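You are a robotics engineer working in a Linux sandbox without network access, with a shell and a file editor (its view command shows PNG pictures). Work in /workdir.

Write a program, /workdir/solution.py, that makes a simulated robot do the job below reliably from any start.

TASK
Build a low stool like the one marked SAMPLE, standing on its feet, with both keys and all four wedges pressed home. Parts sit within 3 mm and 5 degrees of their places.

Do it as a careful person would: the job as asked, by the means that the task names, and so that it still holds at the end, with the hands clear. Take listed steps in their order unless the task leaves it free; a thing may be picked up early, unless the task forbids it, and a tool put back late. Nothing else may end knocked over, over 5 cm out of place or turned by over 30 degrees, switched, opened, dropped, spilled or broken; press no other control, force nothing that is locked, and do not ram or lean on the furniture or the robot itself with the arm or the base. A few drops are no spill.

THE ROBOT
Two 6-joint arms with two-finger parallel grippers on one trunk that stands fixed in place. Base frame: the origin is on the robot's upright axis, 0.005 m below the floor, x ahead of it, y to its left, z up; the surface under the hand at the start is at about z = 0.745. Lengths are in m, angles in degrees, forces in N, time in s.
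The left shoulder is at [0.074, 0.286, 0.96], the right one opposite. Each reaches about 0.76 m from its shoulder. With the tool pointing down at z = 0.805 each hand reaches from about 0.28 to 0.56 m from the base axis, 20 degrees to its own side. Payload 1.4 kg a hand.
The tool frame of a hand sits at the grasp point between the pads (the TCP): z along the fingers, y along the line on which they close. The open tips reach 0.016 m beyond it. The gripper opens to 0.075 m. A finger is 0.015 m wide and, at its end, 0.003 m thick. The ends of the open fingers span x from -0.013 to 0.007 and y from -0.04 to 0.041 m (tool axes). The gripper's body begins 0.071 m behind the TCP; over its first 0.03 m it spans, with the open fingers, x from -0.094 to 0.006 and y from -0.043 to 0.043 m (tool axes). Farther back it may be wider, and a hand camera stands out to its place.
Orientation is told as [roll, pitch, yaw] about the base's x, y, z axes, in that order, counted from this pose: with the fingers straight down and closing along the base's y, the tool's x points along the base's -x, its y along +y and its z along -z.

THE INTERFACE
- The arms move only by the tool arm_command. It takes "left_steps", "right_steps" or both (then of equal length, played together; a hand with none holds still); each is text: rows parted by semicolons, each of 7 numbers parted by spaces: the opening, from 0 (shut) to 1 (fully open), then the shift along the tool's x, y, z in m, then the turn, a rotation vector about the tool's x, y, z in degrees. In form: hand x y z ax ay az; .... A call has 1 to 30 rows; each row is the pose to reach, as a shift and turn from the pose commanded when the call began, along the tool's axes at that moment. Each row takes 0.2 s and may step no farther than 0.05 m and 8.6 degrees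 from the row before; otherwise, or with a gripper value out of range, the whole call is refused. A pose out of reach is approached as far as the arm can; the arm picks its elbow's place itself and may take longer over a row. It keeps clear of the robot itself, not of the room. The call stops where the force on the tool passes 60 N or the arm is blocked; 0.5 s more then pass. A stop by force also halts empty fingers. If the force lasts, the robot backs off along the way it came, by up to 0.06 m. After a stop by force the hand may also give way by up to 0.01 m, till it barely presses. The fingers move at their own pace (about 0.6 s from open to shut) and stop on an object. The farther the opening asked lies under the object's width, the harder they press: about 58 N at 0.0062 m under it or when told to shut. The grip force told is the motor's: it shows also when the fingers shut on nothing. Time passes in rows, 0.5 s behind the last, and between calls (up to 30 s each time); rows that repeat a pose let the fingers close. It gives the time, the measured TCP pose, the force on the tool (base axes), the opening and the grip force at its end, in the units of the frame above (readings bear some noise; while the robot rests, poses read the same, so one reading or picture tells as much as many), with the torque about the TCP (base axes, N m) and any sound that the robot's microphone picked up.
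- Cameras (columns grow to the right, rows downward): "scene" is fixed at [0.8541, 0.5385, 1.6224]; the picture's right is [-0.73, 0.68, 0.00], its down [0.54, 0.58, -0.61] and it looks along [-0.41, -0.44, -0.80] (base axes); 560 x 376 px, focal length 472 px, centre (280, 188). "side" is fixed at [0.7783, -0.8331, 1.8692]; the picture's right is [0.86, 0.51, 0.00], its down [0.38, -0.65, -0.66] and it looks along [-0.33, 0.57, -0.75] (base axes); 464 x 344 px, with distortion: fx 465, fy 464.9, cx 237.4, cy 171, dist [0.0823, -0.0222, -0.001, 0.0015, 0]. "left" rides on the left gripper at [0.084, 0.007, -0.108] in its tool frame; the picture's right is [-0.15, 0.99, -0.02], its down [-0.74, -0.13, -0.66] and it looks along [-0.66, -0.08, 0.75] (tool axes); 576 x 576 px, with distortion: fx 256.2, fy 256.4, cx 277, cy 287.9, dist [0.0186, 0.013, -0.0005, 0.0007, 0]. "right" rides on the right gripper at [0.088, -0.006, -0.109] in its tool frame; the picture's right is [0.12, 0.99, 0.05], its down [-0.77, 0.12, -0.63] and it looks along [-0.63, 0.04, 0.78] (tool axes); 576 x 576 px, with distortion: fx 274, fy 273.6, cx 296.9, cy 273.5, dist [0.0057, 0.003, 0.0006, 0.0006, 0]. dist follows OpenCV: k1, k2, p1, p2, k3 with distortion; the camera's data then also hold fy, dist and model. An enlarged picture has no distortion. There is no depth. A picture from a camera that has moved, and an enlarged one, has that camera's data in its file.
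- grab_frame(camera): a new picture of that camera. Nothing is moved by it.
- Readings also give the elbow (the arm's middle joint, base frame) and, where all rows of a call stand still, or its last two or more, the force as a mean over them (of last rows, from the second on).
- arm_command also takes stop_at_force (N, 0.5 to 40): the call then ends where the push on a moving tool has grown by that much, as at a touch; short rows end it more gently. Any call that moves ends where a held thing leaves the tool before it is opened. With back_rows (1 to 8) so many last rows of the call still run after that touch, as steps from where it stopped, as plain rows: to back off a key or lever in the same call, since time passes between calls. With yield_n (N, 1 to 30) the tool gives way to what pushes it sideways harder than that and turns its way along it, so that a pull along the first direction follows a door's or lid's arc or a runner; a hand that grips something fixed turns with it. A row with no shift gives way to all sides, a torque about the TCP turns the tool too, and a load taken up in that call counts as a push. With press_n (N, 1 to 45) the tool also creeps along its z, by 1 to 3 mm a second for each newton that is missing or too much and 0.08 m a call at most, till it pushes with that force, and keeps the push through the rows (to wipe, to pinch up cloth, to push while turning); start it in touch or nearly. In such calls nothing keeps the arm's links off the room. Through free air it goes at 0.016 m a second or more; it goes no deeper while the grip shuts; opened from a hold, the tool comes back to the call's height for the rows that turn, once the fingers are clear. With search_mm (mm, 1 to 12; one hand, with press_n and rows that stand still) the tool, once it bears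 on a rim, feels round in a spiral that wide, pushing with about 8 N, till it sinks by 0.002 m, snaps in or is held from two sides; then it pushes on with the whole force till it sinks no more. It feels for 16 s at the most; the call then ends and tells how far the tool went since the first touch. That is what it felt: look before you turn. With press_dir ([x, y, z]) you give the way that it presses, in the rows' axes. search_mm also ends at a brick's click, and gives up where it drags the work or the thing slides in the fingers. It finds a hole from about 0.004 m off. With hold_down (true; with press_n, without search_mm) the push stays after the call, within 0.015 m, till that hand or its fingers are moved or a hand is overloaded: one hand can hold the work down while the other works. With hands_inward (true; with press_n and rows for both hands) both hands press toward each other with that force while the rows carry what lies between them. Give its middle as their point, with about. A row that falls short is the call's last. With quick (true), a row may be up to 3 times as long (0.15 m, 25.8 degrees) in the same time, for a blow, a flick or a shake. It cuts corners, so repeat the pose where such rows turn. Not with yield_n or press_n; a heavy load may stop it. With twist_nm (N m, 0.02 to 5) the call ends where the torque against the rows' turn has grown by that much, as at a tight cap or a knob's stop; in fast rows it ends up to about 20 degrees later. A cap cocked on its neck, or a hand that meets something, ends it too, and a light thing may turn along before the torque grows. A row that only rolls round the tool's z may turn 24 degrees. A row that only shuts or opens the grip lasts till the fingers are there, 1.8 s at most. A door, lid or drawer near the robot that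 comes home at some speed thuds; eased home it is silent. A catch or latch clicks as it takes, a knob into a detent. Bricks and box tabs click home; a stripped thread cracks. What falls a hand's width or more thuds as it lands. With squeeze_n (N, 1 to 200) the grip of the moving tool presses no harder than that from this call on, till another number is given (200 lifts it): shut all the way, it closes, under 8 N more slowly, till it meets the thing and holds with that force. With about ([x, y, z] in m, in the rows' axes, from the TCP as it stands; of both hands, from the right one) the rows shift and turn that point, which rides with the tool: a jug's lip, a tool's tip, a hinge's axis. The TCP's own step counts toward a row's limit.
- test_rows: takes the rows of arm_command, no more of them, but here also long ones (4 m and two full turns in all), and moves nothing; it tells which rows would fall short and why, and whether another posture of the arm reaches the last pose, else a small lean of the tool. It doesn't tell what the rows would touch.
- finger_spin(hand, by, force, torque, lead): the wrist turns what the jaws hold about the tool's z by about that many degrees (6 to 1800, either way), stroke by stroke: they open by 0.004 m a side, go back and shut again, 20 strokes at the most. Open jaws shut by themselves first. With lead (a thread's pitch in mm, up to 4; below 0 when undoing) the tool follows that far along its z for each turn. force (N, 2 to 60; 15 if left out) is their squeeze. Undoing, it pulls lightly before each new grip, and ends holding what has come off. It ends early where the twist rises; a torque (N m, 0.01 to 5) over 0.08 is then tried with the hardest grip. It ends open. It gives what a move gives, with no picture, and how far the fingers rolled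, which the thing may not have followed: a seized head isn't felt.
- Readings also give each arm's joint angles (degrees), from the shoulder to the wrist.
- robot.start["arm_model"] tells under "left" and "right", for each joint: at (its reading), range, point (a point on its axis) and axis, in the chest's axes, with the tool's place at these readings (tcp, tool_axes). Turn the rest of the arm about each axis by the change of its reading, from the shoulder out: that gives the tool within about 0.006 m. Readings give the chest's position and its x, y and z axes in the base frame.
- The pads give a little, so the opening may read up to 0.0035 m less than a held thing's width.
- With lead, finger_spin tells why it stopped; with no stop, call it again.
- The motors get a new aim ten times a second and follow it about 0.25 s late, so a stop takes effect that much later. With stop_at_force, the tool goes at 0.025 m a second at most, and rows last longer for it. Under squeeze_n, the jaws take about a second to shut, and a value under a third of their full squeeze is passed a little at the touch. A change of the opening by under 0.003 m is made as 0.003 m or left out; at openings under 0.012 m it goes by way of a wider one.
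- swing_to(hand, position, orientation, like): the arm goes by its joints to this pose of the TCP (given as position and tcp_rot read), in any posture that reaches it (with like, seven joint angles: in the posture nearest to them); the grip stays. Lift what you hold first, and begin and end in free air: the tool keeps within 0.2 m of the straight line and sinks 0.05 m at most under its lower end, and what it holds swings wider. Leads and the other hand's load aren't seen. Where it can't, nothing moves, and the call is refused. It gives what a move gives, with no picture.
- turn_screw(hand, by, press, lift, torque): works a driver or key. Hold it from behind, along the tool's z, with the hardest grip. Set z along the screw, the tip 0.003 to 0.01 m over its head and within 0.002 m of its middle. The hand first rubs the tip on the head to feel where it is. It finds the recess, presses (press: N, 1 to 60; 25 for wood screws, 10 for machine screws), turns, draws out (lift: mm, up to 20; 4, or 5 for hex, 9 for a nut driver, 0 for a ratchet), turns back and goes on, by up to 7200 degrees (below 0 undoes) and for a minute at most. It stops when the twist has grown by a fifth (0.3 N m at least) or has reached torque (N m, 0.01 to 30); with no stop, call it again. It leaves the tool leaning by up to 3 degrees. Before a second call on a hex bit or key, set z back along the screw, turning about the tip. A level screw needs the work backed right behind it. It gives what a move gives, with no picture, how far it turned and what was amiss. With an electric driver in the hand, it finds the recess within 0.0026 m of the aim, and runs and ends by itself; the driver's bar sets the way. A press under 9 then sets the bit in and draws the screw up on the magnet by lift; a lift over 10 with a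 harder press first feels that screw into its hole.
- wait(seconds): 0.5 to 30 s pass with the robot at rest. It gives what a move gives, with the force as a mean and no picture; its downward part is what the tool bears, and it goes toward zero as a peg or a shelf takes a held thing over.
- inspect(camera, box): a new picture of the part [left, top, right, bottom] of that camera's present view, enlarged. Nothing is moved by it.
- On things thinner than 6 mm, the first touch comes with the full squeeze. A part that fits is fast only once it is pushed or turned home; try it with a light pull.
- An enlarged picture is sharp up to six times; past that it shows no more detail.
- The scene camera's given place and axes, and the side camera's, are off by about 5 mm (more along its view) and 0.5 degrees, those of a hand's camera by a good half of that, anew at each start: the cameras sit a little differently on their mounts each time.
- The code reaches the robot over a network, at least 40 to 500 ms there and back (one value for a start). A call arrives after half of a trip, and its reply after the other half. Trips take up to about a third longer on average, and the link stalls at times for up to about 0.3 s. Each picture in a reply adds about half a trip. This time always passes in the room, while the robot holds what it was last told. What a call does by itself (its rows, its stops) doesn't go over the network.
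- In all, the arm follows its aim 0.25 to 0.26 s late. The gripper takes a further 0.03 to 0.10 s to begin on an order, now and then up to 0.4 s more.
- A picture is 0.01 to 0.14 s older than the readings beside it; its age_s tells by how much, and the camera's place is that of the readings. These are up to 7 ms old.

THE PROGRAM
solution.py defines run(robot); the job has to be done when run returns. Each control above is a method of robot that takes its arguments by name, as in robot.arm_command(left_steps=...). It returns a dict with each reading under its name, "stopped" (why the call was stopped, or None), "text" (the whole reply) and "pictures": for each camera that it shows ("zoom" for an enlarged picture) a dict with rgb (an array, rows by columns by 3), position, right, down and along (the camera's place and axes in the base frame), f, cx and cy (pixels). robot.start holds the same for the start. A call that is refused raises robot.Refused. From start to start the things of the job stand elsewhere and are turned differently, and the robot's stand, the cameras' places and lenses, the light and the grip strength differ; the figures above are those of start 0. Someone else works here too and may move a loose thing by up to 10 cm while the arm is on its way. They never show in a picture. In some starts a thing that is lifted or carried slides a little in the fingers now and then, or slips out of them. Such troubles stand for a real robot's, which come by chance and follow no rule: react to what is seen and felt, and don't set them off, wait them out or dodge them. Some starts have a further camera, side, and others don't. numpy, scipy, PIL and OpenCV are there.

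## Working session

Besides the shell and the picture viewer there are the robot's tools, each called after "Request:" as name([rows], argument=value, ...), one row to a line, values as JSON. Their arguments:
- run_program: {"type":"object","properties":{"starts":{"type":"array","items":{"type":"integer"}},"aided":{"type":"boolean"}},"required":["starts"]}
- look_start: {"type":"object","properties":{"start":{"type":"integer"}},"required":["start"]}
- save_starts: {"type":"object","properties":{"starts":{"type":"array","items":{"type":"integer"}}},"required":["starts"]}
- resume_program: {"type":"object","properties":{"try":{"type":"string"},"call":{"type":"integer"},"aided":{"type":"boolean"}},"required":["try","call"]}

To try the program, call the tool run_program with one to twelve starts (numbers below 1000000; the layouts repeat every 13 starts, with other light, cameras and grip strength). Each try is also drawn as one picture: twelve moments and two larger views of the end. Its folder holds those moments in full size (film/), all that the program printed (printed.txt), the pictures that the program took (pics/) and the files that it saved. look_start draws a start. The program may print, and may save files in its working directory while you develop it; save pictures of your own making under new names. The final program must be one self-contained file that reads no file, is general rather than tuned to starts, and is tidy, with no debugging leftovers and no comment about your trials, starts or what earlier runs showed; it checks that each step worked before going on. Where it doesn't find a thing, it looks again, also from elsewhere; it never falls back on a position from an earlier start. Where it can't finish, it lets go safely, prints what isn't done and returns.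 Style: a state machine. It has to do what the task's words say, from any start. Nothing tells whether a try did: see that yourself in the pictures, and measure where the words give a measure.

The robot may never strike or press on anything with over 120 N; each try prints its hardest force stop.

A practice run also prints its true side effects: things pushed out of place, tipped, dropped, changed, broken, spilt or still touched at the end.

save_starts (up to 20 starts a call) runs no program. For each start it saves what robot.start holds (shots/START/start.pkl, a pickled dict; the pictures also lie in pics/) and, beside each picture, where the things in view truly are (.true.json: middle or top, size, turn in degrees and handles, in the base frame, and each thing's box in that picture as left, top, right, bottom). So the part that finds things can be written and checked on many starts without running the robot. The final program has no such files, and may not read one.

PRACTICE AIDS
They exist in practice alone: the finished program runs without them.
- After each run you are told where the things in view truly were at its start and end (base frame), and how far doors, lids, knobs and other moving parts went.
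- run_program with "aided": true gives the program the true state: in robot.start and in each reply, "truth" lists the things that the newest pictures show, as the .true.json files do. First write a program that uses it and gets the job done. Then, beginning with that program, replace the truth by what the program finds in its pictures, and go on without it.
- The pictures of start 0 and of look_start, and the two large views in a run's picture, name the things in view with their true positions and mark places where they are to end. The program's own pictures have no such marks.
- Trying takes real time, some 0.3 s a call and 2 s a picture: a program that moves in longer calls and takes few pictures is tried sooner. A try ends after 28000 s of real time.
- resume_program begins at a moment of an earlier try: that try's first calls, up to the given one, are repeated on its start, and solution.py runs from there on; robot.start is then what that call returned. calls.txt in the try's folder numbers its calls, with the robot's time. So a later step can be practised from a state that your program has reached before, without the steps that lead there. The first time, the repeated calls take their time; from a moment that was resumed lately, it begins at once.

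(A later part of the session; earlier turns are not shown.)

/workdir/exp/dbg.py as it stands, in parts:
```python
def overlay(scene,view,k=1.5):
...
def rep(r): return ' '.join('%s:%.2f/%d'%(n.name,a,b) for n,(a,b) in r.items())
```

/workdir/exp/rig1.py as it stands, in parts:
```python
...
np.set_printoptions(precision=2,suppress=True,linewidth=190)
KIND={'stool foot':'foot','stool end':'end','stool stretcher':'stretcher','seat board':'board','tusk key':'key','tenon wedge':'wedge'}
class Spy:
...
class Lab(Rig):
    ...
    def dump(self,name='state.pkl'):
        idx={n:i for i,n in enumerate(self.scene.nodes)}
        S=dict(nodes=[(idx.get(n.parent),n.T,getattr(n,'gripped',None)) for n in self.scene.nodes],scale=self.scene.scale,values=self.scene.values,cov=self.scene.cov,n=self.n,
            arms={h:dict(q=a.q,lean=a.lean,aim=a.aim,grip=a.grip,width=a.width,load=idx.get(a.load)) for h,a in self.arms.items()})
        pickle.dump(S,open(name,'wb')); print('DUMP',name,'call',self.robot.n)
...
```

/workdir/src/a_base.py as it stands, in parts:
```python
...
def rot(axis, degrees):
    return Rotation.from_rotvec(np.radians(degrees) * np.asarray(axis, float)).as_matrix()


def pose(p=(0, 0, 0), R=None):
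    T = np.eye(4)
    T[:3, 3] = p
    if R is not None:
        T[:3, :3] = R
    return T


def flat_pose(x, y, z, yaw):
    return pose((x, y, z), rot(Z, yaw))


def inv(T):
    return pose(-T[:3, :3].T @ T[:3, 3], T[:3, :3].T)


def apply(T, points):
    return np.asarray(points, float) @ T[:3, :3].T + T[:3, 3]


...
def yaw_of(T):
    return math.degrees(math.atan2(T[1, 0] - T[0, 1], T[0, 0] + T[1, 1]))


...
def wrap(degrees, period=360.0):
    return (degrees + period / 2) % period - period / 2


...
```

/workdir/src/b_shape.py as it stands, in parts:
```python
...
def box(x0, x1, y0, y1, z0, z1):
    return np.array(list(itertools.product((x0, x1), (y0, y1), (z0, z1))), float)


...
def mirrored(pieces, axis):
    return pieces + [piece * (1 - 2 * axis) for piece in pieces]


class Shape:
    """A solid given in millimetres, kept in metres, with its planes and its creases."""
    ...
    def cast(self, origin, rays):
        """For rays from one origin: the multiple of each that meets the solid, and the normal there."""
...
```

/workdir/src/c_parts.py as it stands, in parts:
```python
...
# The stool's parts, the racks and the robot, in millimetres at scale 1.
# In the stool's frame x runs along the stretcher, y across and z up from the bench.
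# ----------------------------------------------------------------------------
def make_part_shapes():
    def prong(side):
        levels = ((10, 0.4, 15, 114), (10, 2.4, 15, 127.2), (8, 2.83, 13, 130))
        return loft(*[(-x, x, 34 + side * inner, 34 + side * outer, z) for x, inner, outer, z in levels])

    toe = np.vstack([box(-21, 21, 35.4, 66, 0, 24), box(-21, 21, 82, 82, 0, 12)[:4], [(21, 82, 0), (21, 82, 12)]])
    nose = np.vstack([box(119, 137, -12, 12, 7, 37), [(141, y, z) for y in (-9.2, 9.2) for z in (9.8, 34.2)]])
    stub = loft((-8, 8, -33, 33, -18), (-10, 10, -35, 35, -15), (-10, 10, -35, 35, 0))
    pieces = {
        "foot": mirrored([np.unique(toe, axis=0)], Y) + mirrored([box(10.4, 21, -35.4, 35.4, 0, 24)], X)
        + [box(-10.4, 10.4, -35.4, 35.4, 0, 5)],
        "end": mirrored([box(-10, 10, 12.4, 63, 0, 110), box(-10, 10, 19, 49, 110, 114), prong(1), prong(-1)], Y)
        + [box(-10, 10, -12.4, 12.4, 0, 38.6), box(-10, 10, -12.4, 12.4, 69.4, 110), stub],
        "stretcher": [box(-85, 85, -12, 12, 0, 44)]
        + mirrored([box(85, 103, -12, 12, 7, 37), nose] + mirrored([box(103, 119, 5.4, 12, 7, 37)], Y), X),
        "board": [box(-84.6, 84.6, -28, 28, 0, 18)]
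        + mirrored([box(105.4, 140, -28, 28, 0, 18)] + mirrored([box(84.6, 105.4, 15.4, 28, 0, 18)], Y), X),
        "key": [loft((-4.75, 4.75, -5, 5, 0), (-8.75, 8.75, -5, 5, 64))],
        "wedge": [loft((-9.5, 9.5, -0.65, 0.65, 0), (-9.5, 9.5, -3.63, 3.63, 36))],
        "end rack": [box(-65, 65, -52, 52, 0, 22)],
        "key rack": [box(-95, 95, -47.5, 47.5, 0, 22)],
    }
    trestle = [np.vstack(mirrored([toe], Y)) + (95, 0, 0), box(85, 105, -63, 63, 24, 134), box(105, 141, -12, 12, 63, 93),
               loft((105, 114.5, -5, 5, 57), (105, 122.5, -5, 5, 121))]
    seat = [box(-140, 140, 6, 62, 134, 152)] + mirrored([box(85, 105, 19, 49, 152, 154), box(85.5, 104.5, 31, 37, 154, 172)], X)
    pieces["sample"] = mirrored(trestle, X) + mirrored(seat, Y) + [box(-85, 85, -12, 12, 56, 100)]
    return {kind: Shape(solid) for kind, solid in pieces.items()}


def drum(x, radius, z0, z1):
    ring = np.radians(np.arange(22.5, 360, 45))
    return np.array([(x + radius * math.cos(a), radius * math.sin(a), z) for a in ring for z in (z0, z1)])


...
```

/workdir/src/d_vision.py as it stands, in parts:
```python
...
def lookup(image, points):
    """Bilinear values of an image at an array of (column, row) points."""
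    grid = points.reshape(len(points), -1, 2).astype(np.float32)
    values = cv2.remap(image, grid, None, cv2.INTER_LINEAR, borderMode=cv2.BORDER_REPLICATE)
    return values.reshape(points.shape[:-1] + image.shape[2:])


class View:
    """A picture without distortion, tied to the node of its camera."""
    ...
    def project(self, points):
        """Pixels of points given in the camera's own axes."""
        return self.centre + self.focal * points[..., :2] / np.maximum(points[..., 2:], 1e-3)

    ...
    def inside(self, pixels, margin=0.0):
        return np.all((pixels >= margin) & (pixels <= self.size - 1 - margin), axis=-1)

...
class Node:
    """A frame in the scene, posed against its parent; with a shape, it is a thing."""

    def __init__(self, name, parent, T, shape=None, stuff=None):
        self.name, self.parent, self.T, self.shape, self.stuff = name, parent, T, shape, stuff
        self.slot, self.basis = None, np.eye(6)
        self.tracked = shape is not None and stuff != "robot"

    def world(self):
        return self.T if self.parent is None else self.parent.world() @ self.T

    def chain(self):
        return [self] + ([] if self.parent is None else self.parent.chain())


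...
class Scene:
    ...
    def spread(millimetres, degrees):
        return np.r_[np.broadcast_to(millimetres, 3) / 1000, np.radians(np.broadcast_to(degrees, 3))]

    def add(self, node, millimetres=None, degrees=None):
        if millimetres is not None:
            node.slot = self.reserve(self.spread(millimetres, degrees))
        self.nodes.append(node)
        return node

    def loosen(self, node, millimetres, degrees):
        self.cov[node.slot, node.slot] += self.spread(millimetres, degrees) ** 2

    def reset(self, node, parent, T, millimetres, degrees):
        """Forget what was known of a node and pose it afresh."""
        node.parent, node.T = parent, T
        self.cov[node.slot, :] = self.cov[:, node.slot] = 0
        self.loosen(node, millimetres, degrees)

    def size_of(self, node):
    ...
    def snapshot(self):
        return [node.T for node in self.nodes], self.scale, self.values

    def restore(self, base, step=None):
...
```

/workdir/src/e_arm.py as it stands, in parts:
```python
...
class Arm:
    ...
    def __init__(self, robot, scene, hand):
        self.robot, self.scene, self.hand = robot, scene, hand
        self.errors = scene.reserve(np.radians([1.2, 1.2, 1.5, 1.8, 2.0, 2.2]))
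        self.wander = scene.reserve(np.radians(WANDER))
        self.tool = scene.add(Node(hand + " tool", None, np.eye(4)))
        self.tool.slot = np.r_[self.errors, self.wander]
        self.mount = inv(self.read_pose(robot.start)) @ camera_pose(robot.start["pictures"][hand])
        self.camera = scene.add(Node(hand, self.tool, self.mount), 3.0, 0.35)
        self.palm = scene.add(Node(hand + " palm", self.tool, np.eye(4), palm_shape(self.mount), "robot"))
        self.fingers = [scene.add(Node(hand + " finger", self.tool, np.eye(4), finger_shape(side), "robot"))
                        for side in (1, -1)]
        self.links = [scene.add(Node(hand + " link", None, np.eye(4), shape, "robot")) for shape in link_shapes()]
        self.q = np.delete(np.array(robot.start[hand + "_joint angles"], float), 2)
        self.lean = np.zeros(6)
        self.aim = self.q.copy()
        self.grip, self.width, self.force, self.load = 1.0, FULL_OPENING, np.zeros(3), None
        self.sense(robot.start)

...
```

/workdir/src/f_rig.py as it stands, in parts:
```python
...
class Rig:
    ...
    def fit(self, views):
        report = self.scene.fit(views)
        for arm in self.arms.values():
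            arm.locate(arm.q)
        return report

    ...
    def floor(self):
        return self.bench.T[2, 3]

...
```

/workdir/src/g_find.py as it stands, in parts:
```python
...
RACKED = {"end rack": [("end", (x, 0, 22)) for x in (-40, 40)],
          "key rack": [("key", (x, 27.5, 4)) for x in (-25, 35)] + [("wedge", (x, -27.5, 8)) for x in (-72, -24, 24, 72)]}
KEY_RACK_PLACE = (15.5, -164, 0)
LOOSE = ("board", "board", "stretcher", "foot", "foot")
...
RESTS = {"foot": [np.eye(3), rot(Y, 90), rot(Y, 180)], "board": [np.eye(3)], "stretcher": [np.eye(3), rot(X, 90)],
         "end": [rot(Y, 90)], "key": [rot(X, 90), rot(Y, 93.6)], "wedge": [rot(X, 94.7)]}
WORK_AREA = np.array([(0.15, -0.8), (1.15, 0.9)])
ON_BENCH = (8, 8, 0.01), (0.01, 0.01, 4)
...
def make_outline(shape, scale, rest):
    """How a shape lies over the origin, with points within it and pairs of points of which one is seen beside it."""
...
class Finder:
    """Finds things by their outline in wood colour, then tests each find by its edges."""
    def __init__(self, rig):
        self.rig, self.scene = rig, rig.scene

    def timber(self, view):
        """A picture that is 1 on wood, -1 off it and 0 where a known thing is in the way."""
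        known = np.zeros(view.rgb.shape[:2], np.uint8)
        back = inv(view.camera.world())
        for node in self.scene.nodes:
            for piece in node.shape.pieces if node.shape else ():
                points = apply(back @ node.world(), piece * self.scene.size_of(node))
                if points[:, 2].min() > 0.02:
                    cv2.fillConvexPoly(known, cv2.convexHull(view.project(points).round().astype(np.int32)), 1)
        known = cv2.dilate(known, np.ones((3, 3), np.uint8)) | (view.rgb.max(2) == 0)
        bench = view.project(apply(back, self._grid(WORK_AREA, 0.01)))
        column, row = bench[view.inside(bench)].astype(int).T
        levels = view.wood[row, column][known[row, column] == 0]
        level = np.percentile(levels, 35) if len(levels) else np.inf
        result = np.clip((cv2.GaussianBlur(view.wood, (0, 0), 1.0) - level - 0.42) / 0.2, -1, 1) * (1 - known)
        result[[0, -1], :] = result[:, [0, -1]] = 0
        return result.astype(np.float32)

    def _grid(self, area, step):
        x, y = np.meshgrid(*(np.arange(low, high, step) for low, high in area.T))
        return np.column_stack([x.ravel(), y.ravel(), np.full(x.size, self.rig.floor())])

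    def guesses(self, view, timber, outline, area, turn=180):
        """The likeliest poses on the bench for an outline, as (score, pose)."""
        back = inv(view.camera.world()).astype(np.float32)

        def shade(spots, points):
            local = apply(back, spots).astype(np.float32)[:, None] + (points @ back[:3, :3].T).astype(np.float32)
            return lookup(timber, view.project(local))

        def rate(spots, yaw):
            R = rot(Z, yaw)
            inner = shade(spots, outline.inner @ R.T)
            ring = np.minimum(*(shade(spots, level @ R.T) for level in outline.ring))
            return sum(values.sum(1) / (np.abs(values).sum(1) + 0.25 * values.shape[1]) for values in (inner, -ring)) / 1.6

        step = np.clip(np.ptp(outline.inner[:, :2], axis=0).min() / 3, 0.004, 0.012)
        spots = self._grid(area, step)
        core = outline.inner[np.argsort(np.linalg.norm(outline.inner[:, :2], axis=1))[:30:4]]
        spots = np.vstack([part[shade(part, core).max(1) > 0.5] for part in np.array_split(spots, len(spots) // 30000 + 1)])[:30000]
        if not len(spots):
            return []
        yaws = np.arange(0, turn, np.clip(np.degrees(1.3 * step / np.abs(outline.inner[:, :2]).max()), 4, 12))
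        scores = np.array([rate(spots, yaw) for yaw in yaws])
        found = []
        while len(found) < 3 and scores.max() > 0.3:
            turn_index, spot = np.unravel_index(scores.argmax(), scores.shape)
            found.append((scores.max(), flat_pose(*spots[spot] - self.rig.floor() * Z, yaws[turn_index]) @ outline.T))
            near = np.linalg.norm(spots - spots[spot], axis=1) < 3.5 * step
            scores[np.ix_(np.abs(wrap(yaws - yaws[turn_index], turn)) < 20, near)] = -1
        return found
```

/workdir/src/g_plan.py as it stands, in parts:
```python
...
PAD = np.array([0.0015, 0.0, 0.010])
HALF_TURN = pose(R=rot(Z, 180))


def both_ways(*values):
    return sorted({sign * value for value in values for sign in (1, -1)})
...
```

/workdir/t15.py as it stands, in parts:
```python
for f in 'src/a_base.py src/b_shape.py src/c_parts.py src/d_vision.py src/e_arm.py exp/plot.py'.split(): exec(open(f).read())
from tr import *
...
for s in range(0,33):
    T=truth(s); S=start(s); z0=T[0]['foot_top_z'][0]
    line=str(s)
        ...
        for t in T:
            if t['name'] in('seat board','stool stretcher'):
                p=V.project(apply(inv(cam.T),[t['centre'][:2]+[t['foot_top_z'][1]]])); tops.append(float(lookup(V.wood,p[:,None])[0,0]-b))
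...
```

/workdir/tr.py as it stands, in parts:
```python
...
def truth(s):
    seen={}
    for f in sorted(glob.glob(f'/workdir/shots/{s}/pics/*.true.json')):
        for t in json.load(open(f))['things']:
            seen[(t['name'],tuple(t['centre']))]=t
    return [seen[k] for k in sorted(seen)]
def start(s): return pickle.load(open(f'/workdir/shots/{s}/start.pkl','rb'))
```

```bash
cd /workdir && python3 - <<'E'
s=open('src/d_vision.py').read()
s=s.replace('''    """A frame in the scene, posed against its parent; with a shape, it is a thing."""

    def __init__(self, name, parent, T, shape=None, stuff=None):
        self.name, self.parent, self.T, self.shape, self.stuff = name, parent, T, shape, stuff
        self.slot, self.basis = None, np.eye(6)
        self.tracked = shape is not None and stuff != "robot"
''','''    """A frame in the scene, posed against its parent; with a shape, it is a thing whose place is known."""

    def __init__(self, kind, parent, T, shape=None, stuff=None):
        self.kind, self.parent, self.T, self.shape, self.stuff = kind, parent, T, shape, stuff
        self.slot, self.basis = None, np.eye(6)

    @property
    def tracked(self):
        return self.shape is not None and self.stuff != "robot"
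''')
s=s.replace('''    def loosen(self, node, millimetres, degrees):
        self.cov[node.slot, node.slot] += self.spread(millimetres, degrees) ** 2

    def reset(self, node, parent, T, millimetres, degrees):
        """Forget what was known of a node and pose it afresh."""
        node.parent, node.T = parent, T
        self.cov[node.slot, :] = self.cov[:, node.slot] = 0
        self.loosen(node, millimetres, degrees)
''','''    def loosen(self, node, millimetres, degrees, axes=None):
        """Allow that a node has moved along and about its own axes, or those of some pose."""
        R = np.eye(3) if axes is None else node.world()[:3, :3].T @ axes[:3, :3]
        root = np.kron(np.eye(2), R) * self.spread(millimetres, degrees)
        self.cov[np.ix_(node.slot, node.slot)] += root @ root.T

    def reset(self, node, parent, T, millimetres, degrees, axes=None):
        """Forget what was known of a node and pose it afresh."""
        node.parent, node.T = parent, T
        self.cov[node.slot, :] = self.cov[:, node.slot] = 0
        self.loosen(node, millimetres, degrees, axes)

    def family(self, root):
        return [node for node in self.nodes if root in node.chain()]
''')
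open('src/d_vision.py','w').write(s)
s=open('src/c_parts.py').read()
s=s.replace('''def drum(x,''','''SHAPES = make_part_shapes()


def drum(x,''')
open('src/c_parts.py','w').write(s)
s=open('src/g_find.py').read()
s=s.replace('''        self.rig, self.scene = rig, rig.scene

    def timber''','''        self.rig, self.scene = rig, rig.scene
        self.sample = self._add("sample", rig.bench)
        self.racks = self._add("end rack", rig.bench)
        key_rack = self._add("key rack", self.racks, KEY_RACK_PLACE, (4, 8, 0.01), (0.01, 0.01, 1))
        self.parts = [self._add(kind, rig.bench) for kind in LOOSE]
        for rack in (self.racks, key_rack):
            self.parts += [self._add(kind, rack, place, (1, 1, 0.5), 1) for kind, place in RACKED[rack.kind]]

    def _add(self, kind, parent, place=(0, 0, 0), millimetres=1, degrees=1):
        T = pose(np.array(place) * self.scene.scale / 1000)
        return self.scene.add(Node(kind, parent, T, None, "rack" if kind in RACKED else "wood"), millimetres, degrees)

    def show(self, root, present):
        for node in self.scene.family(root):
            node.shape = SHAPES[node.kind] if present else None

    def outlines(self, node, upright):
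        """The outlines of a thing as it may lie, each with the angle after which it repeats."""
        if node is self.racks:
            scale = self.scene.scale
            pieces = [apply(inv(node.world()) @ member.world(), piece * scale) * 1000 / scale
                      for member in self.scene.family(node)[1:] if member.stuff == "wood" for piece in SHAPES[member.kind].pieces]
            outline = make_outline(Shape(pieces[:len(pieces) - 6], creases=False), scale, np.eye(3))
            return [(outline._replace(T=outline.T @ pose()), 360)]
        rests = RESTS.get(node.kind, [np.eye(3)])
        return [(make_outline(SHAPES[node.kind], self.scene.scale, rest), 180 if node.kind in LOOSE + ("sample",) else 360)
                for rest in (rests[:1] if upright else rests)]

    def trial(self, view, node, T):
        """How well a thing fits a view from a first pose on, and the scene's poses with it."""
        scene = self.scene
        before, cov = scene.snapshot(), scene.cov.copy()
        scene.reset(node, self.rig.bench, T, *ON_BENCH, np.eye(4))
        self.show(node, True)
        report = scene.fit([view])
        shares, weights = np.array([report.get(member, (0, 0)) for member in scene.family(node)]).T
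        after = scene.snapshot()
        self.show(node, False)
        scene.restore(before)
        scene.cov = cov
        return shares @ weights / (weights.sum() + 4), after

    def find(self, nodes, view, area=WORK_AREA, upright=True):
        """Look for things in a view, the best fit first, and pose those that are found."""
        while True:
            missing = {node.kind: node for node in nodes if node.shape is None}
            timber = self.timber(view)
            guesses = [(score, T, node) for node in missing.values() for outline, turn in self.outlines(node, upright)
                       for score, T in self.guesses(view, timber, outline, area, turn)]
            best = (0.55, None, None)
            for _, T, node in sorted(guesses, key=lambda guess: -guess[0])[:6]:
                best = max(best, (*self.trial(view, node, T), node), key=lambda option: option[0])
                if DEBUG: print('   ',node.kind,round(_,2),T[:2,3].round(3),round(yaw_of(T)),'best',round(best[0],2))
                if best[0] > 0.75:
                    break
            _, poses, node = best
            if node is None:
                return
            self.scene.restore(poses)
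            self.scene.reset(node, self.rig.bench, node.T, (4, 4, 0.01), (0.01, 0.01, 2), np.eye(4))
            self.show(node, True)

    def timber''')
open('src/g_find.py','w').write(s)
E
sed -i 's/n\.name/n.kind/g' exp/dbg.py
cat > t16.py <<'E'
import sys,time
for f in 'src/a_base.py src/b_shape.py src/c_parts.py src/d_vision.py src/e_arm.py src/f_rig.py src/g_find.py exp/dbg.py'.split(): exec(open(f).read())
from tr import *
np.set_printoptions(precision=1,suppress=True,linewidth=190)
KIND={'stool foot':'foot','stool end':'end','stool stretcher':'stretcher','seat board':'board','tusk key':'key','tenon wedge':'wedge'}
DEBUG=len(sys.argv)==2
class R: pass
ims=[]
for s in map(int,sys.argv[1:]):
    r=R(); r.start=start(s); T=truth(s); rig=Rig(r); F=Finder(rig); t0=time.time()
    V={n:View(d,rig.cameras[n]) for n,d in r.start['pictures'].items()}
    for nodes in ([F.sample],[F.racks],F.parts[:5]): F.find(nodes,V['scene'])
    miss=[n.kind for n in [F.sample,F.racks]+F.parts[:5] if n.shape is None]
    rp=rig.fit([V[n] for n in ('scene','side','left','right') if n in V])
    e=[]
    for n in F.parts:
        if n.shape is None: continue
        c=apply(n.world(),n.shape.middle*rig.scene.scale); t=min([t for t in T if KIND[t['name']]==n.kind],key=lambda t:np.linalg.norm(t['centre']-c))
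        e.append('%s %.0f/%.0f'%(n.kind[0],np.linalg.norm(c-t['centre'])*1000,abs(wrap(yaw_of(n.world())-t['yaw'],180))))
    print(s,'%.0fs'%(time.time()-t0),'missing',miss,'scale %.3f/%.3f'%(rig.scene.scale,[t for t in T if t['name']=='seat board'][0]['size'][0]/0.28),'dz %.1f'%(1000*(rig.floor()-T[0]['foot_top_z'][0])),' '.join(e),'| low',rep({n:v for n,v in rp.items() if v[0]<0.6}))
    ims+=[overlay(rig.scene,V[n],1) for n in (('scene','left','right') if DEBUG else ('scene',))]
show(ims,cols=3)
E
python3 t16.py 0
```

```text
    sample 0.93 [ 0.8 -0. ] 173 best 0.96
    end rack 0.99 [ 0.5 -0.4] -96 best 0.8
    board 1.0 [ 0.4 -0.1] 40 best 0.75
    board 0.99 [0.4 0.4] 80 best 0.92
    board 1.0 [ 0.4 -0.1] 40 best 0.75
    stretcher 0.99 [ 0.5 -0.3] 0 best 0.89
    board 1.0 [ 0.4 -0.1] 40 best 0.75
    foot 0.97 [0.4 0.1] 22 best 0.84
    board 1.0 [ 0.4 -0.1] 40 best 0.75
    foot 0.88 [0.5 0.1] 168 best 0.86
    board 1.0 [ 0.4 -0.1] 40 best 0.75
    board 0.77 [ 0.4 -0.1] 40 best 0.75
    board 0.75 [ 0.5 -0.1] 40 best 0.75
0 7s missing [] scale 0.979/0.989 dz 4.3 b 7/0 b 11/0 s 6/0 f 9/0 f 8/1 e 4/0 e 3/0 k 3/1 k 3/1 w 3/0 w 3/0 w 3/0 w 2/0 | low 
```

```bash
cd /workdir && python3 - <<'E'
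s=open('src/g_find.py').read()
a=s.index("        if node is self.racks:\n"); b=s.index("        rests = RESTS.get")
s=s[:a]+'''        if node is self.racks:
            return [(make_outline(SHAPES["racked ends"], self.scene.scale, np.eye(3)), 360)]
'''+s[b:]
s=s.replace("if best[0] > 0.75:","if best[0] > 0.72:")
open('src/g_find.py','w').write(s)
s=open('src/c_parts.py').read()
s=s.replace('''        "key rack": [box(-95, 95, -47.5, 47.5, 0, 22)],
''','''        "key rack": [box(-95, 95, -47.5, 47.5, 0, 22)],
        "racked ends": mirrored([box(30, 50, -63, 63, 0, 140)], X),
''')
open('src/c_parts.py','w').write(s)
E
(python3 t16.py $(seq 0 15) > o1.txt; cp m.png m2.png) & sleep 1; python3 t16.py $(seq 16 32) > o2.txt; wait; cat o1.txt o2.txt
```

```text
0 11s missing [] scale 0.983/0.989 dz 2.4 b 12/0 b 9/0 s 8/0 f 10/0 f 11/0 e 8/0 e 7/0 k 8/0 k 7/1 w 8/0 w 8/0 w 8/0 w 6/0 | low 
1 20s missing [] scale 0.951/0.943 dz -0.5 b 4/0 b 4/0 s 6/0 f 4/0 f 4/0 e 6/0 e 7/0 k 6/0 k 7/0 w 7/0 w 7/0 w 7/0 w 8/0 | low 
2 20s missing [] scale 0.944/0.929 dz -4.0 b 15/0 b 18/0 s 11/1 f 12/1 f 20/1 e 8/1 e 7/1 k 10/0 k 10/0 w 11/1 w 11/0 w 10/0 w 11/1 | low 
3 13s missing [] scale 0.951/0.954 dz 9.5 b 14/0 b 13/1 s 12/1 f 15/0 f 13/0 e 11/1 e 11/1 k 256/1 k 257/1 w 361/1 w 360/1 w 360/1 w 360/1 | low key rack:0.06/28 key:0.10/16 key:0.03/12 wedge:0.00/4 wedge:0.00/3 wedge:0.21/4 wedge:0.41/4
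4 19s missing [] scale 0.947/0.946 dz 5.4 b 15/0 b 13/1 s 13/0 f 15/0 f 15/0 e 13/0 e 13/1 k 13/0 k 13/0 w 14/0 w 13/0 w 14/1 w 13/0 | low 
5 24s missing [] scale 0.950/0.943 dz -2.0 b 15/0 b 14/0 s 11/0 f 16/0 f 13/0 e 9/0 e 8/0 k 9/0 k 8/0 w 10/0 w 10/0 w 8/0 w 8/0 | low 
6 23s missing ['end rack'] scale 0.964/0.964 dz 1.0 b 8/0 b 10/0 s 7/1 f 7/1 f 11/0 | low 
7 10s missing [] scale 0.985/0.993 dz 1.6 b 10/0 b 11/1 s 7/0 f 11/0 f 9/1 e 8/0 e 7/0 k 6/0 k 7/0 w 6/0 w 6/0 w 6/0 w 5/0 | low 
8 21s missing [] scale 0.947/0.936 dz -5.7 b 17/0 b 19/1 s 15/0 f 17/0 f 14/0 e 11/0 e 10/0 k 12/2 k 10/2 w 12/1 w 12/1 w 11/0 w 11/1 | low 
9 22s missing [] scale 0.942/0.939 dz 1.1 b 10/1 b 10/0 s 10/0 f 10/0 f 10/0 e 10/0 e 10/0 k 11/0 k 11/0 w 10/0 w 11/0 w 11/0 w 11/0 | low 
10 17s missing [] scale 0.958/0.939 dz -12.3 b 29/1 b 26/0 s 20/0 f 31/0 f 21/0 e 17/0 e 16/0 k 18/0 k 17/0 w 19/0 w 18/0 w 18/0 w 17/0 | low wedge:0.49/9
11 18s missing [] scale 0.978/0.968 dz -5.2 b 20/1 b 19/0 s 23/0 f 21/1 f 17/0 e 24/0 e 26/0 k 27/0 k 27/0 w 22/0 w 22/0 w 22/0 w 27/0 | low 
12 19s missing [] scale 0.966/0.968 dz -0.6 b 6/1 b 5/0 s 6/1 f 5/0 f 6/0 e 6/1 e 7/0 k 7/1 k 7/0 w 7/0 w 8/0 w 8/1 w 8/1 | low 
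13 19s missing [] scale 0.990/0.989 dz 0.2 b 19/0 b 20/0 s 19/1 f 20/0 f 20/1 e 20/0 e 19/0 k 20/0 k 20/0 w 21/0 w 21/0 w 21/0 w 20/0 | low wedge:0.55/16 wedge:0.51/10
14 12s missing [] scale 0.945/0.943 dz -0.4 b 9/0 b 9/0 s 10/1 f 8/0 f 8/0 e 10/0 e 10/0 k 10/0 k 11/0 w 10/0 w 10/0 w 10/0 w 11/0 | low 
15 25s missing [] scale 0.937/0.929 dz -5.8 b 11/1 b 10/0 s 11/0 f 12/0 f 11/0 e 12/0 e 12/0 k 14/0 k 13/0 w 14/1 w 13/0 w 14/0 w 16/0 | low wedge:0.37/5
16 20s missing [] scale 0.957/0.954 dz 3.3 b 9/0 b 10/0 s 10/0 f 9/0 f 10/0 e 11/0 e 11/0 k 11/1 k 11/1 w 11/1 w 11/1 w 11/0 w 11/1 | low 
17 37s missing [] scale 0.955/0.946 dz 1.6 b 23/0 b 18/1 s 16/1 f 21/1 f 24/1 e 15/1 e 14/1 k 14/1 k 13/1 w 15/1 w 13/2 w 13/2 w 13/1 | low 
18 17s missing [] scale 0.949/0.943 dz -3.3 b 7/0 b 7/0 s 6/0 f 8/0 f 6/0 e 4/0 e 4/0 k 5/0 k 5/0 w 6/0 w 5/0 w 6/0 w 6/0 | low 
19 21s missing [] scale 0.963/0.964 dz 2.1 b 6/0 b 7/0 s 5/1 f 8/0 f 5/0 e 4/1 e 4/1 k 4/0 k 5/1 w 5/1 w 4/1 w 4/1 w 4/0 | low wedge:0.56/10
20 10s missing [] scale 0.991/0.993 dz -4.1 b 15/1 b 15/0 s 15/1 f 18/1 f 14/0 e 13/1 e 12/1 k 14/1 k 13/1 w 13/1 w 13/1 w 14/1 w 14/1 | low 
21 18s missing [] scale 0.951/0.936 dz -9.5 b 22/1 b 25/0 s 19/0 f 20/1 f 17/1 e 12/0 e 11/0 k 13/1 k 12/0 w 14/1 w 14/0 w 13/1 w 13/1 | low 
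22 16s missing [] scale 0.944/0.939 dz 0.8 b 1/0 b 2/1 s 2/0 f 2/0 f 2/0 e 3/0 e 4/0 k 3/1 k 3/1 w 3/0 w 3/0 w 4/0 w 4/0 | low 
23 21s missing [] scale 0.963/0.939 dz -19.4 b 38/0 b 43/0 s 32/0 f 46/0 f 34/1 e 28/0 e 27/0 k 29/0 k 28/2 w 30/0 w 29/0 w 28/1 w 27/1 | low 
24 22s missing [] scale 0.965/0.968 dz 0.6 b 2/0 b 2/0 s 4/0 f 3/0 f 2/0 e 5/0 e 5/0 k 4/0 k 5/0 w 4/0 w 5/0 w 5/0 w 5/0 | low 
25 24s missing [] scale 0.969/0.968 dz -2.8 b 8/0 b 9/0 s 9/0 f 9/0 f 8/0 e 8/0 e 8/0 k 8/0 k 8/0 w 9/0 w 8/0 w 9/0 w 8/0 | low 
26 31s missing [] scale 0.990/0.989 dz 2.0 b 14/0 b 11/0 s 11/1 f 13/0 f 11/0 e 10/0 e 10/0 k 248/2 k 249/2 w 357/2 w 356/2 w 354/2 w 354/2 | low key rack:0.36/26 key:0.00/14 wedge:0.00/4 wedge:0.00/3 wedge:0.00/2 wedge:0.00/4
27 14s missing [] scale 0.948/0.943 dz 0.1 b 9/0 b 9/0 s 7/0 f 9/0 f 11/0 e 5/1 e 6/1 k 265/3 k 274/4 w 370/3 w 372/3 w 376/4 w 378/4 | low key rack:0.09/31 key:0.37/13 wedge:0.13/7 wedge:0.42/6 wedge:0.20/2 wedge:0.54/2
28 13s missing [] scale 0.950/0.929 dz -5.7 b 30/0 b 34/1 s 24/0 f 24/0 f 38/0 e 19/0 e 17/0 k 20/1 k 19/0 w 22/0 w 21/0 w 20/0 w 19/0 | low wedge:0.54/13
29 13s missing [] scale 0.952/0.954 dz 6.4 b 11/0 b 11/0 s 11/0 f 13/0 f 12/0 e 12/0 e 12/0 k 12/1 k 12/0 w 12/1 w 12/0 w 11/0 w 11/0 | low 
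30 17s missing [] scale 0.954/0.946 dz 5.0 b 7/0 b 8/0 s 9/0 f 7/0 f 6/0 e 9/0 e 10/0 k 9/0 k 10/0 w 10/0 w 10/0 w 10/0 w 11/0 | low 
31 8s missing [] scale 0.945/0.943 dz -4.2 b 11/0 b 11/0 s 10/0 f 12/0 f 10/0 e 9/0 e 9/0 k 9/0 k 9/0 w 10/0 w 10/0 w 9/0 w 9/0 | low 
32 6s missing [] scale 0.970/0.964 dz 0.2 b 10/1 b 11/0 s 12/0 f 9/0 f 11/0 e 12/0 e 12/0 k 12/0 k 13/0 w 12/0 w 13/0 w 13/0 w 12/0 | low 
```

```bash
cd /workdir && python3 - <<'E'
s=open('src/g_find.py').read()
s=s.replace('''            return [(make_outline(SHAPES["racked ends"], self.scene.scale, np.eye(3)), 360)]
''','''            return [(make_outline(SHAPES["racked ends"], self.scene.scale, np.eye(3)), 180)]
''')
s=s.replace('''        return shares @ weights / (weights.sum() + 4), after''','''        return shares @ np.sqrt(weights) / (np.sqrt(weights).sum() + 0.5), after''')
s=s.replace('''            guesses = [(score, T, node) for node in missing.values() for outline, turn in self.outlines(node, upright)
                       for score, T in self.guesses(view, timber, outline, area, turn)]
''','''            guesses = [(score, T @ flip, node) for node in missing.values() for outline, turn in self.outlines(node, upright)
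                       for score, T in self.guesses(view, timber, outline, area, turn)
                       for flip in [np.eye(4), HALF_TURN][:1 + (node is self.racks)]]
''')
s=s.replace("if best[0] > 0.72:","if best[0] > 0.7:").replace("best = (0.55, None, None)","best = (0.5, None, None)")
s=s.replace('''    def timber(self, view):''','''    def near_edge(self, views):
        """The bench's edge toward the robot, as a pose on it whose y axis points inward. The racks stand square to it."""
        frame = self.key_rack.world() @ pose(SHAPES["key rack"].low * self.scene.scale * Y)
        along, inward = np.meshgrid(np.arange(-0.8, 0.1, 0.01), np.arange(0, -0.13, -0.002))
        points = apply(frame, np.dstack([along, inward, 0 * along]))
        steps = []
        for view in views:
            pixels = view.project(apply(inv(view.camera.world()), points))
            free = view.inside(pixels, 8) & (self.scene.cast(view, pixels.reshape(-1, 2))[1] < 0).reshape(along.shape)
            colour = cv2.blur(lookup(view.colour, pixels), (1, 5))[:, free.all(0)] if free.all(0).any() else None
            if colour is not None:
                steps.append(np.linalg.norm(colour[6:] - colour[:-6], axis=2) / (colour[3:-3, :, 0] + 30))
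        if not steps:
            return frame
        profile = np.minimum(np.hstack(steps), 0.3).mean(1)
        if DEBUG: print((profile*100).round().astype(int))
        first = np.flatnonzero(profile > 0.85 * profile.max())[0]
        return frame @ pose(inward[first + 3, 0] * Y) if profile.max() > 1.5 * np.median(profile) else frame

    def timber(self, view):''')
s=s.replace('''        key_rack = self._add("key rack"''','''        self.key_rack = self._add("key rack"''').replace("for rack in (self.racks, key_rack)","for rack in (self.racks, self.key_rack)")
open('src/g_find.py','w').write(s)
s=open('src/a_base.py').read()
s=s.replace('''def flat_pose(''','''HALF_TURN = pose(R=rot(Z, 180))


def flat_pose(''')
open('src/a_base.py','w').write(s)
s=open('t16.py').read()
s=s.replace("    e=[]\n","    e=[]; edge=F.near_edge([V[n] for n in ('scene','side') if n in V]); e.append('EDGE %.0f'%(1000*(inv(F.key_rack.world())@edge)[1,3]+27.5*rig.scene.scale))\n")
s=s.replace("        e.append('%s %.0f/%.0f'","        if n.kind in('stretcher','key'): e.append('%s %.0f/%.0f'")
s=s.replace("    ims+=","    import pickle; pickle.dump({'sample':inv(F.racks.world())@F.sample.world()},open('shots/%d/sample.pkl'%s,'wb'))\n    ims+=")
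open('t16.py','w').write(s)
E
export OMP_NUM_THREADS=1 OPENBLAS_NUM_THREADS=1; (python3 t16.py $(seq 0 15) > o1.txt; cp m.png m2.png) & sleep 1; python3 t16.py $(seq 16 32) > o2.txt; wait; cat o1.txt o2.txt; python3 t16.py 6
```

```text
0 7s missing [] scale 0.983/0.989 dz 2.4 EDGE -70 s 8/0 k 8/0 k 7/1 | low 
1 5s missing [] scale 0.951/0.943 dz -0.5 EDGE -71 s 6/0 k 6/0 k 7/0 | low 
2 6s missing [] scale 0.944/0.929 dz -4.0 EDGE -73 s 11/1 k 10/0 k 10/0 | low 
3 6s missing [] scale 0.951/0.954 dz 9.5 EDGE -137 s 12/1 k 256/1 k 257/1 | low key rack:0.06/28 key:0.10/16 key:0.03/12 wedge:0.00/4 wedge:0.00/3 wedge:0.21/4 wedge:0.41/4
4 9s missing [] scale 0.944/0.946 dz 7.0 EDGE -69 s 14/0 k 15/0 k 14/0 | low end rack:0.31/22
5 5s missing [] scale 0.949/0.943 dz -1.8 EDGE -69 s 13/0 k 11/0 k 10/0 | low 
6 6s missing [] scale 0.963/0.964 dz 0.2 EDGE -73 s 5/0 k 5/2 k 5/1 | low 
7 5s missing [] scale 0.984/0.993 dz 1.2 EDGE -68 s 7/0 k 4/0 k 5/0 | low 
8 7s missing [] scale 0.949/0.936 dz -6.4 EDGE -71 s 19/0 k 14/2 k 13/2 | low 
9 9s missing [] scale 0.944/0.939 dz 0.5 EDGE -71 s 11/0 k 13/0 k 13/0 | low 
10 7s missing [] scale 0.958/0.939 dz -12.3 EDGE -73 s 20/0 k 18/0 k 17/0 | low wedge:0.49/9
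11 5s missing [] scale 0.978/0.968 dz -5.2 EDGE -70 s 23/0 k 27/0 k 27/0 | low 
12 6s missing [] scale 0.967/0.968 dz -1.2 EDGE -49 s 6/1 k 255/0 k 259/0 | low key rack:0.32/14 key:0.08/5 key:0.07/7 wedge:0.32/1 wedge:0.00/1 wedge:0.00/1 wedge:0.32/1
13 6s missing [] scale 0.990/0.989 dz 0.2 EDGE -68 s 19/1 k 20/0 k 20/0 | low wedge:0.55/16 wedge:0.51/10
14 4s missing [] scale 0.945/0.943 dz -0.4 EDGE -71 s 10/1 k 10/0 k 11/0 | low 
15 7s missing [] scale 0.938/0.929 dz -6.6 EDGE -73 s 13/0 k 16/1 k 16/0 | low wedge:0.37/5
16 5s missing [] scale 0.957/0.954 dz 3.3 EDGE -67 s 9/0 k 9/0 k 9/0 | low 
17 9s missing [] scale 0.954/0.946 dz 2.4 EDGE -71 s 16/1 k 13/2 k 13/1 | low 
18 5s missing [] scale 0.949/0.943 dz -3.3 EDGE -71 s 6/0 k 5/0 k 5/0 | low 
19 6s missing [] scale 0.963/0.964 dz 2.1 EDGE -69 s 5/1 k 4/0 k 5/1 | low wedge:0.56/10
20 5s missing [] scale 0.991/0.993 dz -4.1 EDGE -70 s 15/1 k 14/1 k 13/1 | low 
21 7s missing [] scale 0.951/0.936 dz -9.5 EDGE -73 s 19/0 k 13/1 k 12/0 | low 
22 6s missing [] scale 0.941/0.939 dz 1.5 EDGE -69 s 6/0 k 7/1 k 6/1 | low 
23 9s missing [] scale 0.963/0.939 dz -19.4 EDGE -73 s 32/0 k 29/0 k 28/2 | low 
24 6s missing [] scale 0.965/0.968 dz 0.3 EDGE -69 s 4/0 k 4/0 k 5/0 | low 
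25 6s missing [] scale 0.970/0.968 dz -2.9 EDGE -69 s 9/0 k 8/0 k 8/0 | low 
26 9s missing [] scale 0.990/0.989 dz 2.0 EDGE -140 s 11/1 k 251/0 k 255/0 | low key rack:0.15/22 key:0.01/10 wedge:0.09/4 wedge:0.04/3 wedge:0.19/2 wedge:0.41/1 key:0.00/3
27 5s missing [] scale 0.948/0.943 dz 0.1 EDGE -113 s 7/0 k 265/3 k 274/4 | low key rack:0.09/31 key:0.37/13 wedge:0.13/7 wedge:0.42/6 wedge:0.20/2 wedge:0.54/2
28 5s missing [] scale 0.949/0.929 dz -5.4 EDGE -75 s 22/0 k 18/1 k 17/0 | low wedge:0.58/12
29 5s missing [] scale 0.952/0.954 dz 6.8 EDGE -69 s 10/0 k 10/1 k 11/0 | low 
30 5s missing [] scale 0.954/0.946 dz 5.0 EDGE -71 s 9/0 k 9/0 k 10/0 | low wedge:0.57/6
31 5s missing [] scale 0.945/0.943 dz -4.2 EDGE -71 s 10/0 k 9/0 k 9/0 | low 
32 6s missing [] scale 0.967/0.964 dz 1.6 EDGE -69 s 12/0 k 11/0 k 12/0 | low 
    sample 0.95 [ 0.7 -0.1] 21 best 0.91
    end rack 0.82 [ 0.4 -0.5] 0 best 0.5
    end rack 0.82 [ 0.4 -0.5] 180 best 0.5
    end rack 0.8 [ 0.4 -0.5] 84 best 0.5
    end rack 0.8 [ 0.4 -0.5] -96 best 0.8
    foot 1.0 [0.5 0.3] 0 best 0.88
    foot 0.97 [ 0.5 -0.2] 11 best 0.87
    board 0.89 [0.6 0.1] 169 best 0.91
    board 0.82 [0.5 0. ] 170 best 0.84
    stretcher 0.79 [ 0.4 -0.3] 164 best 0.91
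[ 7  6  5  7  8  8  7  7  7  6  6  5  5  5  5  5  5  5  5  6  7  9 12 14 16 17 16 14 11  8  5  4  5  6  6  7  8  8  8  8  7  6  7  6  6  5  5  5  5  5  5  4  4  3  3  3  3  2  2]
6 7s missing [] scale 0.963/0.964 dz 0.2 EDGE -73 s 5/0 k 5/2 k 5/1 | low 
```

```bash
cd /workdir && python3 - <<'E'
s=open('src/g_find.py').read()
a=s.index("        self.racks = self._add("); b=s.index("    def _add(")
s=s[:a]+'''        self.end_rack, self.key_rack = (self._add(kind, rig.bench) for kind in RACKED)
        self.parts = [self._add(kind, rig.bench) for kind in LOOSE]
        for rack in (self.end_rack, self.key_rack):
            self.parts += [self._add(kind, rack, place) for kind, place in RACKED[rack.kind]]

'''+s[b:]
a=s.index("    def _add("); b=s.index("    def show(")
s=s[:a]+'''    def _add(self, kind, parent, place=(0, 0, 0)):
        T = pose(np.array(place) * self.scene.scale / 1000)
        return self.scene.add(Node(kind, parent, T, None, "rack" if kind in RACKED else "wood"), (1.5, 1.5, 0.5), 1)

'''+s[b:]
a=s.index("    def outlines("); b=s.index("    def trial(")
s=s[:a]+'''    def guesses(self, node, view, timber, area, upright):
        """First poses for a thing on the bench, as (score, pose)."""
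        scale = self.scene.scale
        if node is self.key_rack:
            beside = pose(np.array(KEY_RACK_PLACE) * scale / 1000)
            return [(1.0, self.end_rack.T @ flip @ beside) for flip in (np.eye(4), HALF_TURN) if self.end_rack.shape]
        shape = SHAPES["racked ends" if node is self.end_rack else node.kind]
        rests = [np.eye(3)] if upright else RESTS[node.kind]
        return [guess for rest in rests for guess in self.sweep(view, timber, make_outline(shape, scale, rest), area,
                                                               180 if upright or node.kind in LOOSE else 360)]

'''+s[b:]
a=s.index("            guesses = [(score, T @ flip"); b=s.index("            best = (0.5")
s=s[:a]+'''            guesses = [(*guess, node) for node in missing.values() for guess in self.guesses(node, view, timber, area, upright)]
'''+s[b:]
s=s.replace("    def guesses(self, view, timber, outline, area, turn=180):","    def sweep(self, view, timber, outline, area, turn):")
s=s.replace("np.sqrt(weights).sum() + 0.5)","np.sqrt(weights).sum() + 1)")
open('src/g_find.py','w').write(s)
s=open('t16.py').read()
s=s.replace("[F.sample],[F.racks],","[F.sample],[F.end_rack],[F.key_rack],").replace("[F.sample,F.racks]","[F.sample,F.end_rack,F.key_rack]").replace("inv(F.racks.world())@F.sample","inv(F.key_rack.world())@F.sample")
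s=s.replace("edge=F.near_edge([V[n] for n in ('scene','side') if n in V])","edge=F.near_edge([V[n] for n in ('scene','side') if n in V])")
open('t16.py','w').write(s)
E
export OMP_NUM_THREADS=1 OPENBLAS_NUM_THREADS=1; (python3 t16.py $(seq 0 15) > o1.txt; cp m.png m2.png) & sleep 1; python3 t16.py $(seq 16 32) > o2.txt; wait; cat o1.txt o2.txt | cut -c1-150
```

```text
0 6s missing [] scale 0.989/0.989 dz 0.0 EDGE -70 s 11/0 k 11/0 k 11/1 | low 
1 6s missing [] scale 0.950/0.943 dz 0.1 EDGE -71 s 6/0 k 6/0 k 7/0 | low 
2 6s missing [] scale 0.940/0.929 dz -2.2 EDGE -71 s 9/1 k 8/0 k 8/0 | low 
3 6s missing [] scale 0.951/0.954 dz 9.3 EDGE -67 s 12/1 k 12/1 k 11/1 | low 
4 11s missing ['end rack', 'key rack'] scale 0.948/0.946 dz 5.0 EDGE -19 s 11/0 | low 
5 7s missing [] scale 0.944/0.943 dz -0.7 EDGE -69 s 11/0 k 10/0 k 10/0 | low 
6 7s missing [] scale 0.962/0.964 dz 2.0 EDGE -73 s 7/1 k 6/2 k 6/1 | low 
7 6s missing [] scale 0.990/0.993 dz -1.5 EDGE -68 s 10/0 k 7/1 k 8/0 | low 
8 8s missing [] scale 0.946/0.936 dz -4.8 EDGE -71 s 18/0 k 15/1 k 13/2 | low 
9 10s missing [] scale 0.943/0.939 dz 0.4 EDGE -71 s 12/0 k 14/0 k 13/0 | low 
10 6s missing [] scale 0.957/0.939 dz -11.9 EDGE -73 s 19/0 k 17/0 k 17/0 | low wedge:0.44/8
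11 7s missing [] scale 0.986/0.968 dz -7.4 EDGE -70 s 27/0 k 30/0 k 32/0 | low 
12 5s missing [] scale 0.964/0.968 dz -0.1 EDGE -69 s 6/1 k 8/0 k 8/0 | low 
13 8s missing [] scale 0.998/0.989 dz -2.9 EDGE -68 s 24/1 k 26/0 k 27/0 | low wedge:0.59/15 wedge:0.51/10
14 5s missing [] scale 0.945/0.943 dz -0.4 EDGE -71 s 11/1 k 11/0 k 12/0 | low 
15 9s missing [] scale 0.935/0.929 dz -4.5 EDGE -71 s 8/0 k 10/0 k 10/0 | low wedge:0.37/5
16 5s missing [] scale 0.959/0.954 dz 2.6 EDGE -69 s 9/0 k 10/0 k 11/0 | low 
17 11s missing [] scale 0.953/0.946 dz 2.5 EDGE -71 s 16/1 k 14/2 k 14/1 | low end rack:0.29/28
18 6s missing [] scale 0.945/0.943 dz -2.3 EDGE -71 s 4/0 k 3/0 k 3/0 | low 
19 8s missing [] scale 0.964/0.964 dz 1.7 EDGE -69 s 5/0 k 4/0 k 5/1 | low wedge:0.56/10
20 6s missing [] scale 0.995/0.993 dz -5.6 EDGE -72 s 15/1 k 13/1 k 12/1 | low 
21 7s missing [] scale 0.950/0.936 dz -9.1 EDGE -73 s 18/0 k 13/1 k 12/0 | low 
22 7s missing [] scale 0.938/0.939 dz 2.3 EDGE -69 s 6/0 k 7/1 k 6/1 | low 
23 9s missing [] scale 0.961/0.939 dz -19.1 EDGE -73 s 33/0 k 29/0 k 29/2 | low 
24 6s missing [] scale 0.964/0.968 dz 0.3 EDGE -69 s 4/0 k 4/0 k 5/0 | low 
25 7s missing [] scale 0.971/0.968 dz -3.6 EDGE -69 s 9/0 k 10/0 k 9/0 | low 
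26 9s missing [] scale 0.986/0.989 dz 3.3 EDGE -70 s 9/1 k 8/0 k 8/0 | low 
27 5s missing [] scale 0.954/0.943 dz -2.2 EDGE -71 s 4/0 k 3/1 k 2/1 | low end rack:0.55/30
28 6s missing [] scale 0.950/0.929 dz -5.8 EDGE -75 s 22/0 k 19/1 k 17/1 | low wedge:0.58/12
29 5s missing [] scale 0.951/0.954 dz 7.0 EDGE -67 s 10/0 k 10/1 k 11/0 | low 
30 5s missing [] scale 0.956/0.946 dz 4.3 EDGE -71 s 9/0 k 10/0 k 11/0 | low 
31 7s missing [] scale 0.943/0.943 dz -3.6 EDGE -71 s 10/0 k 10/0 k 10/0 | low 
32 9s missing [] scale 0.971/0.964 dz 0.2 EDGE -69 s 14/0 k 15/0 k 16/0 | low 
```

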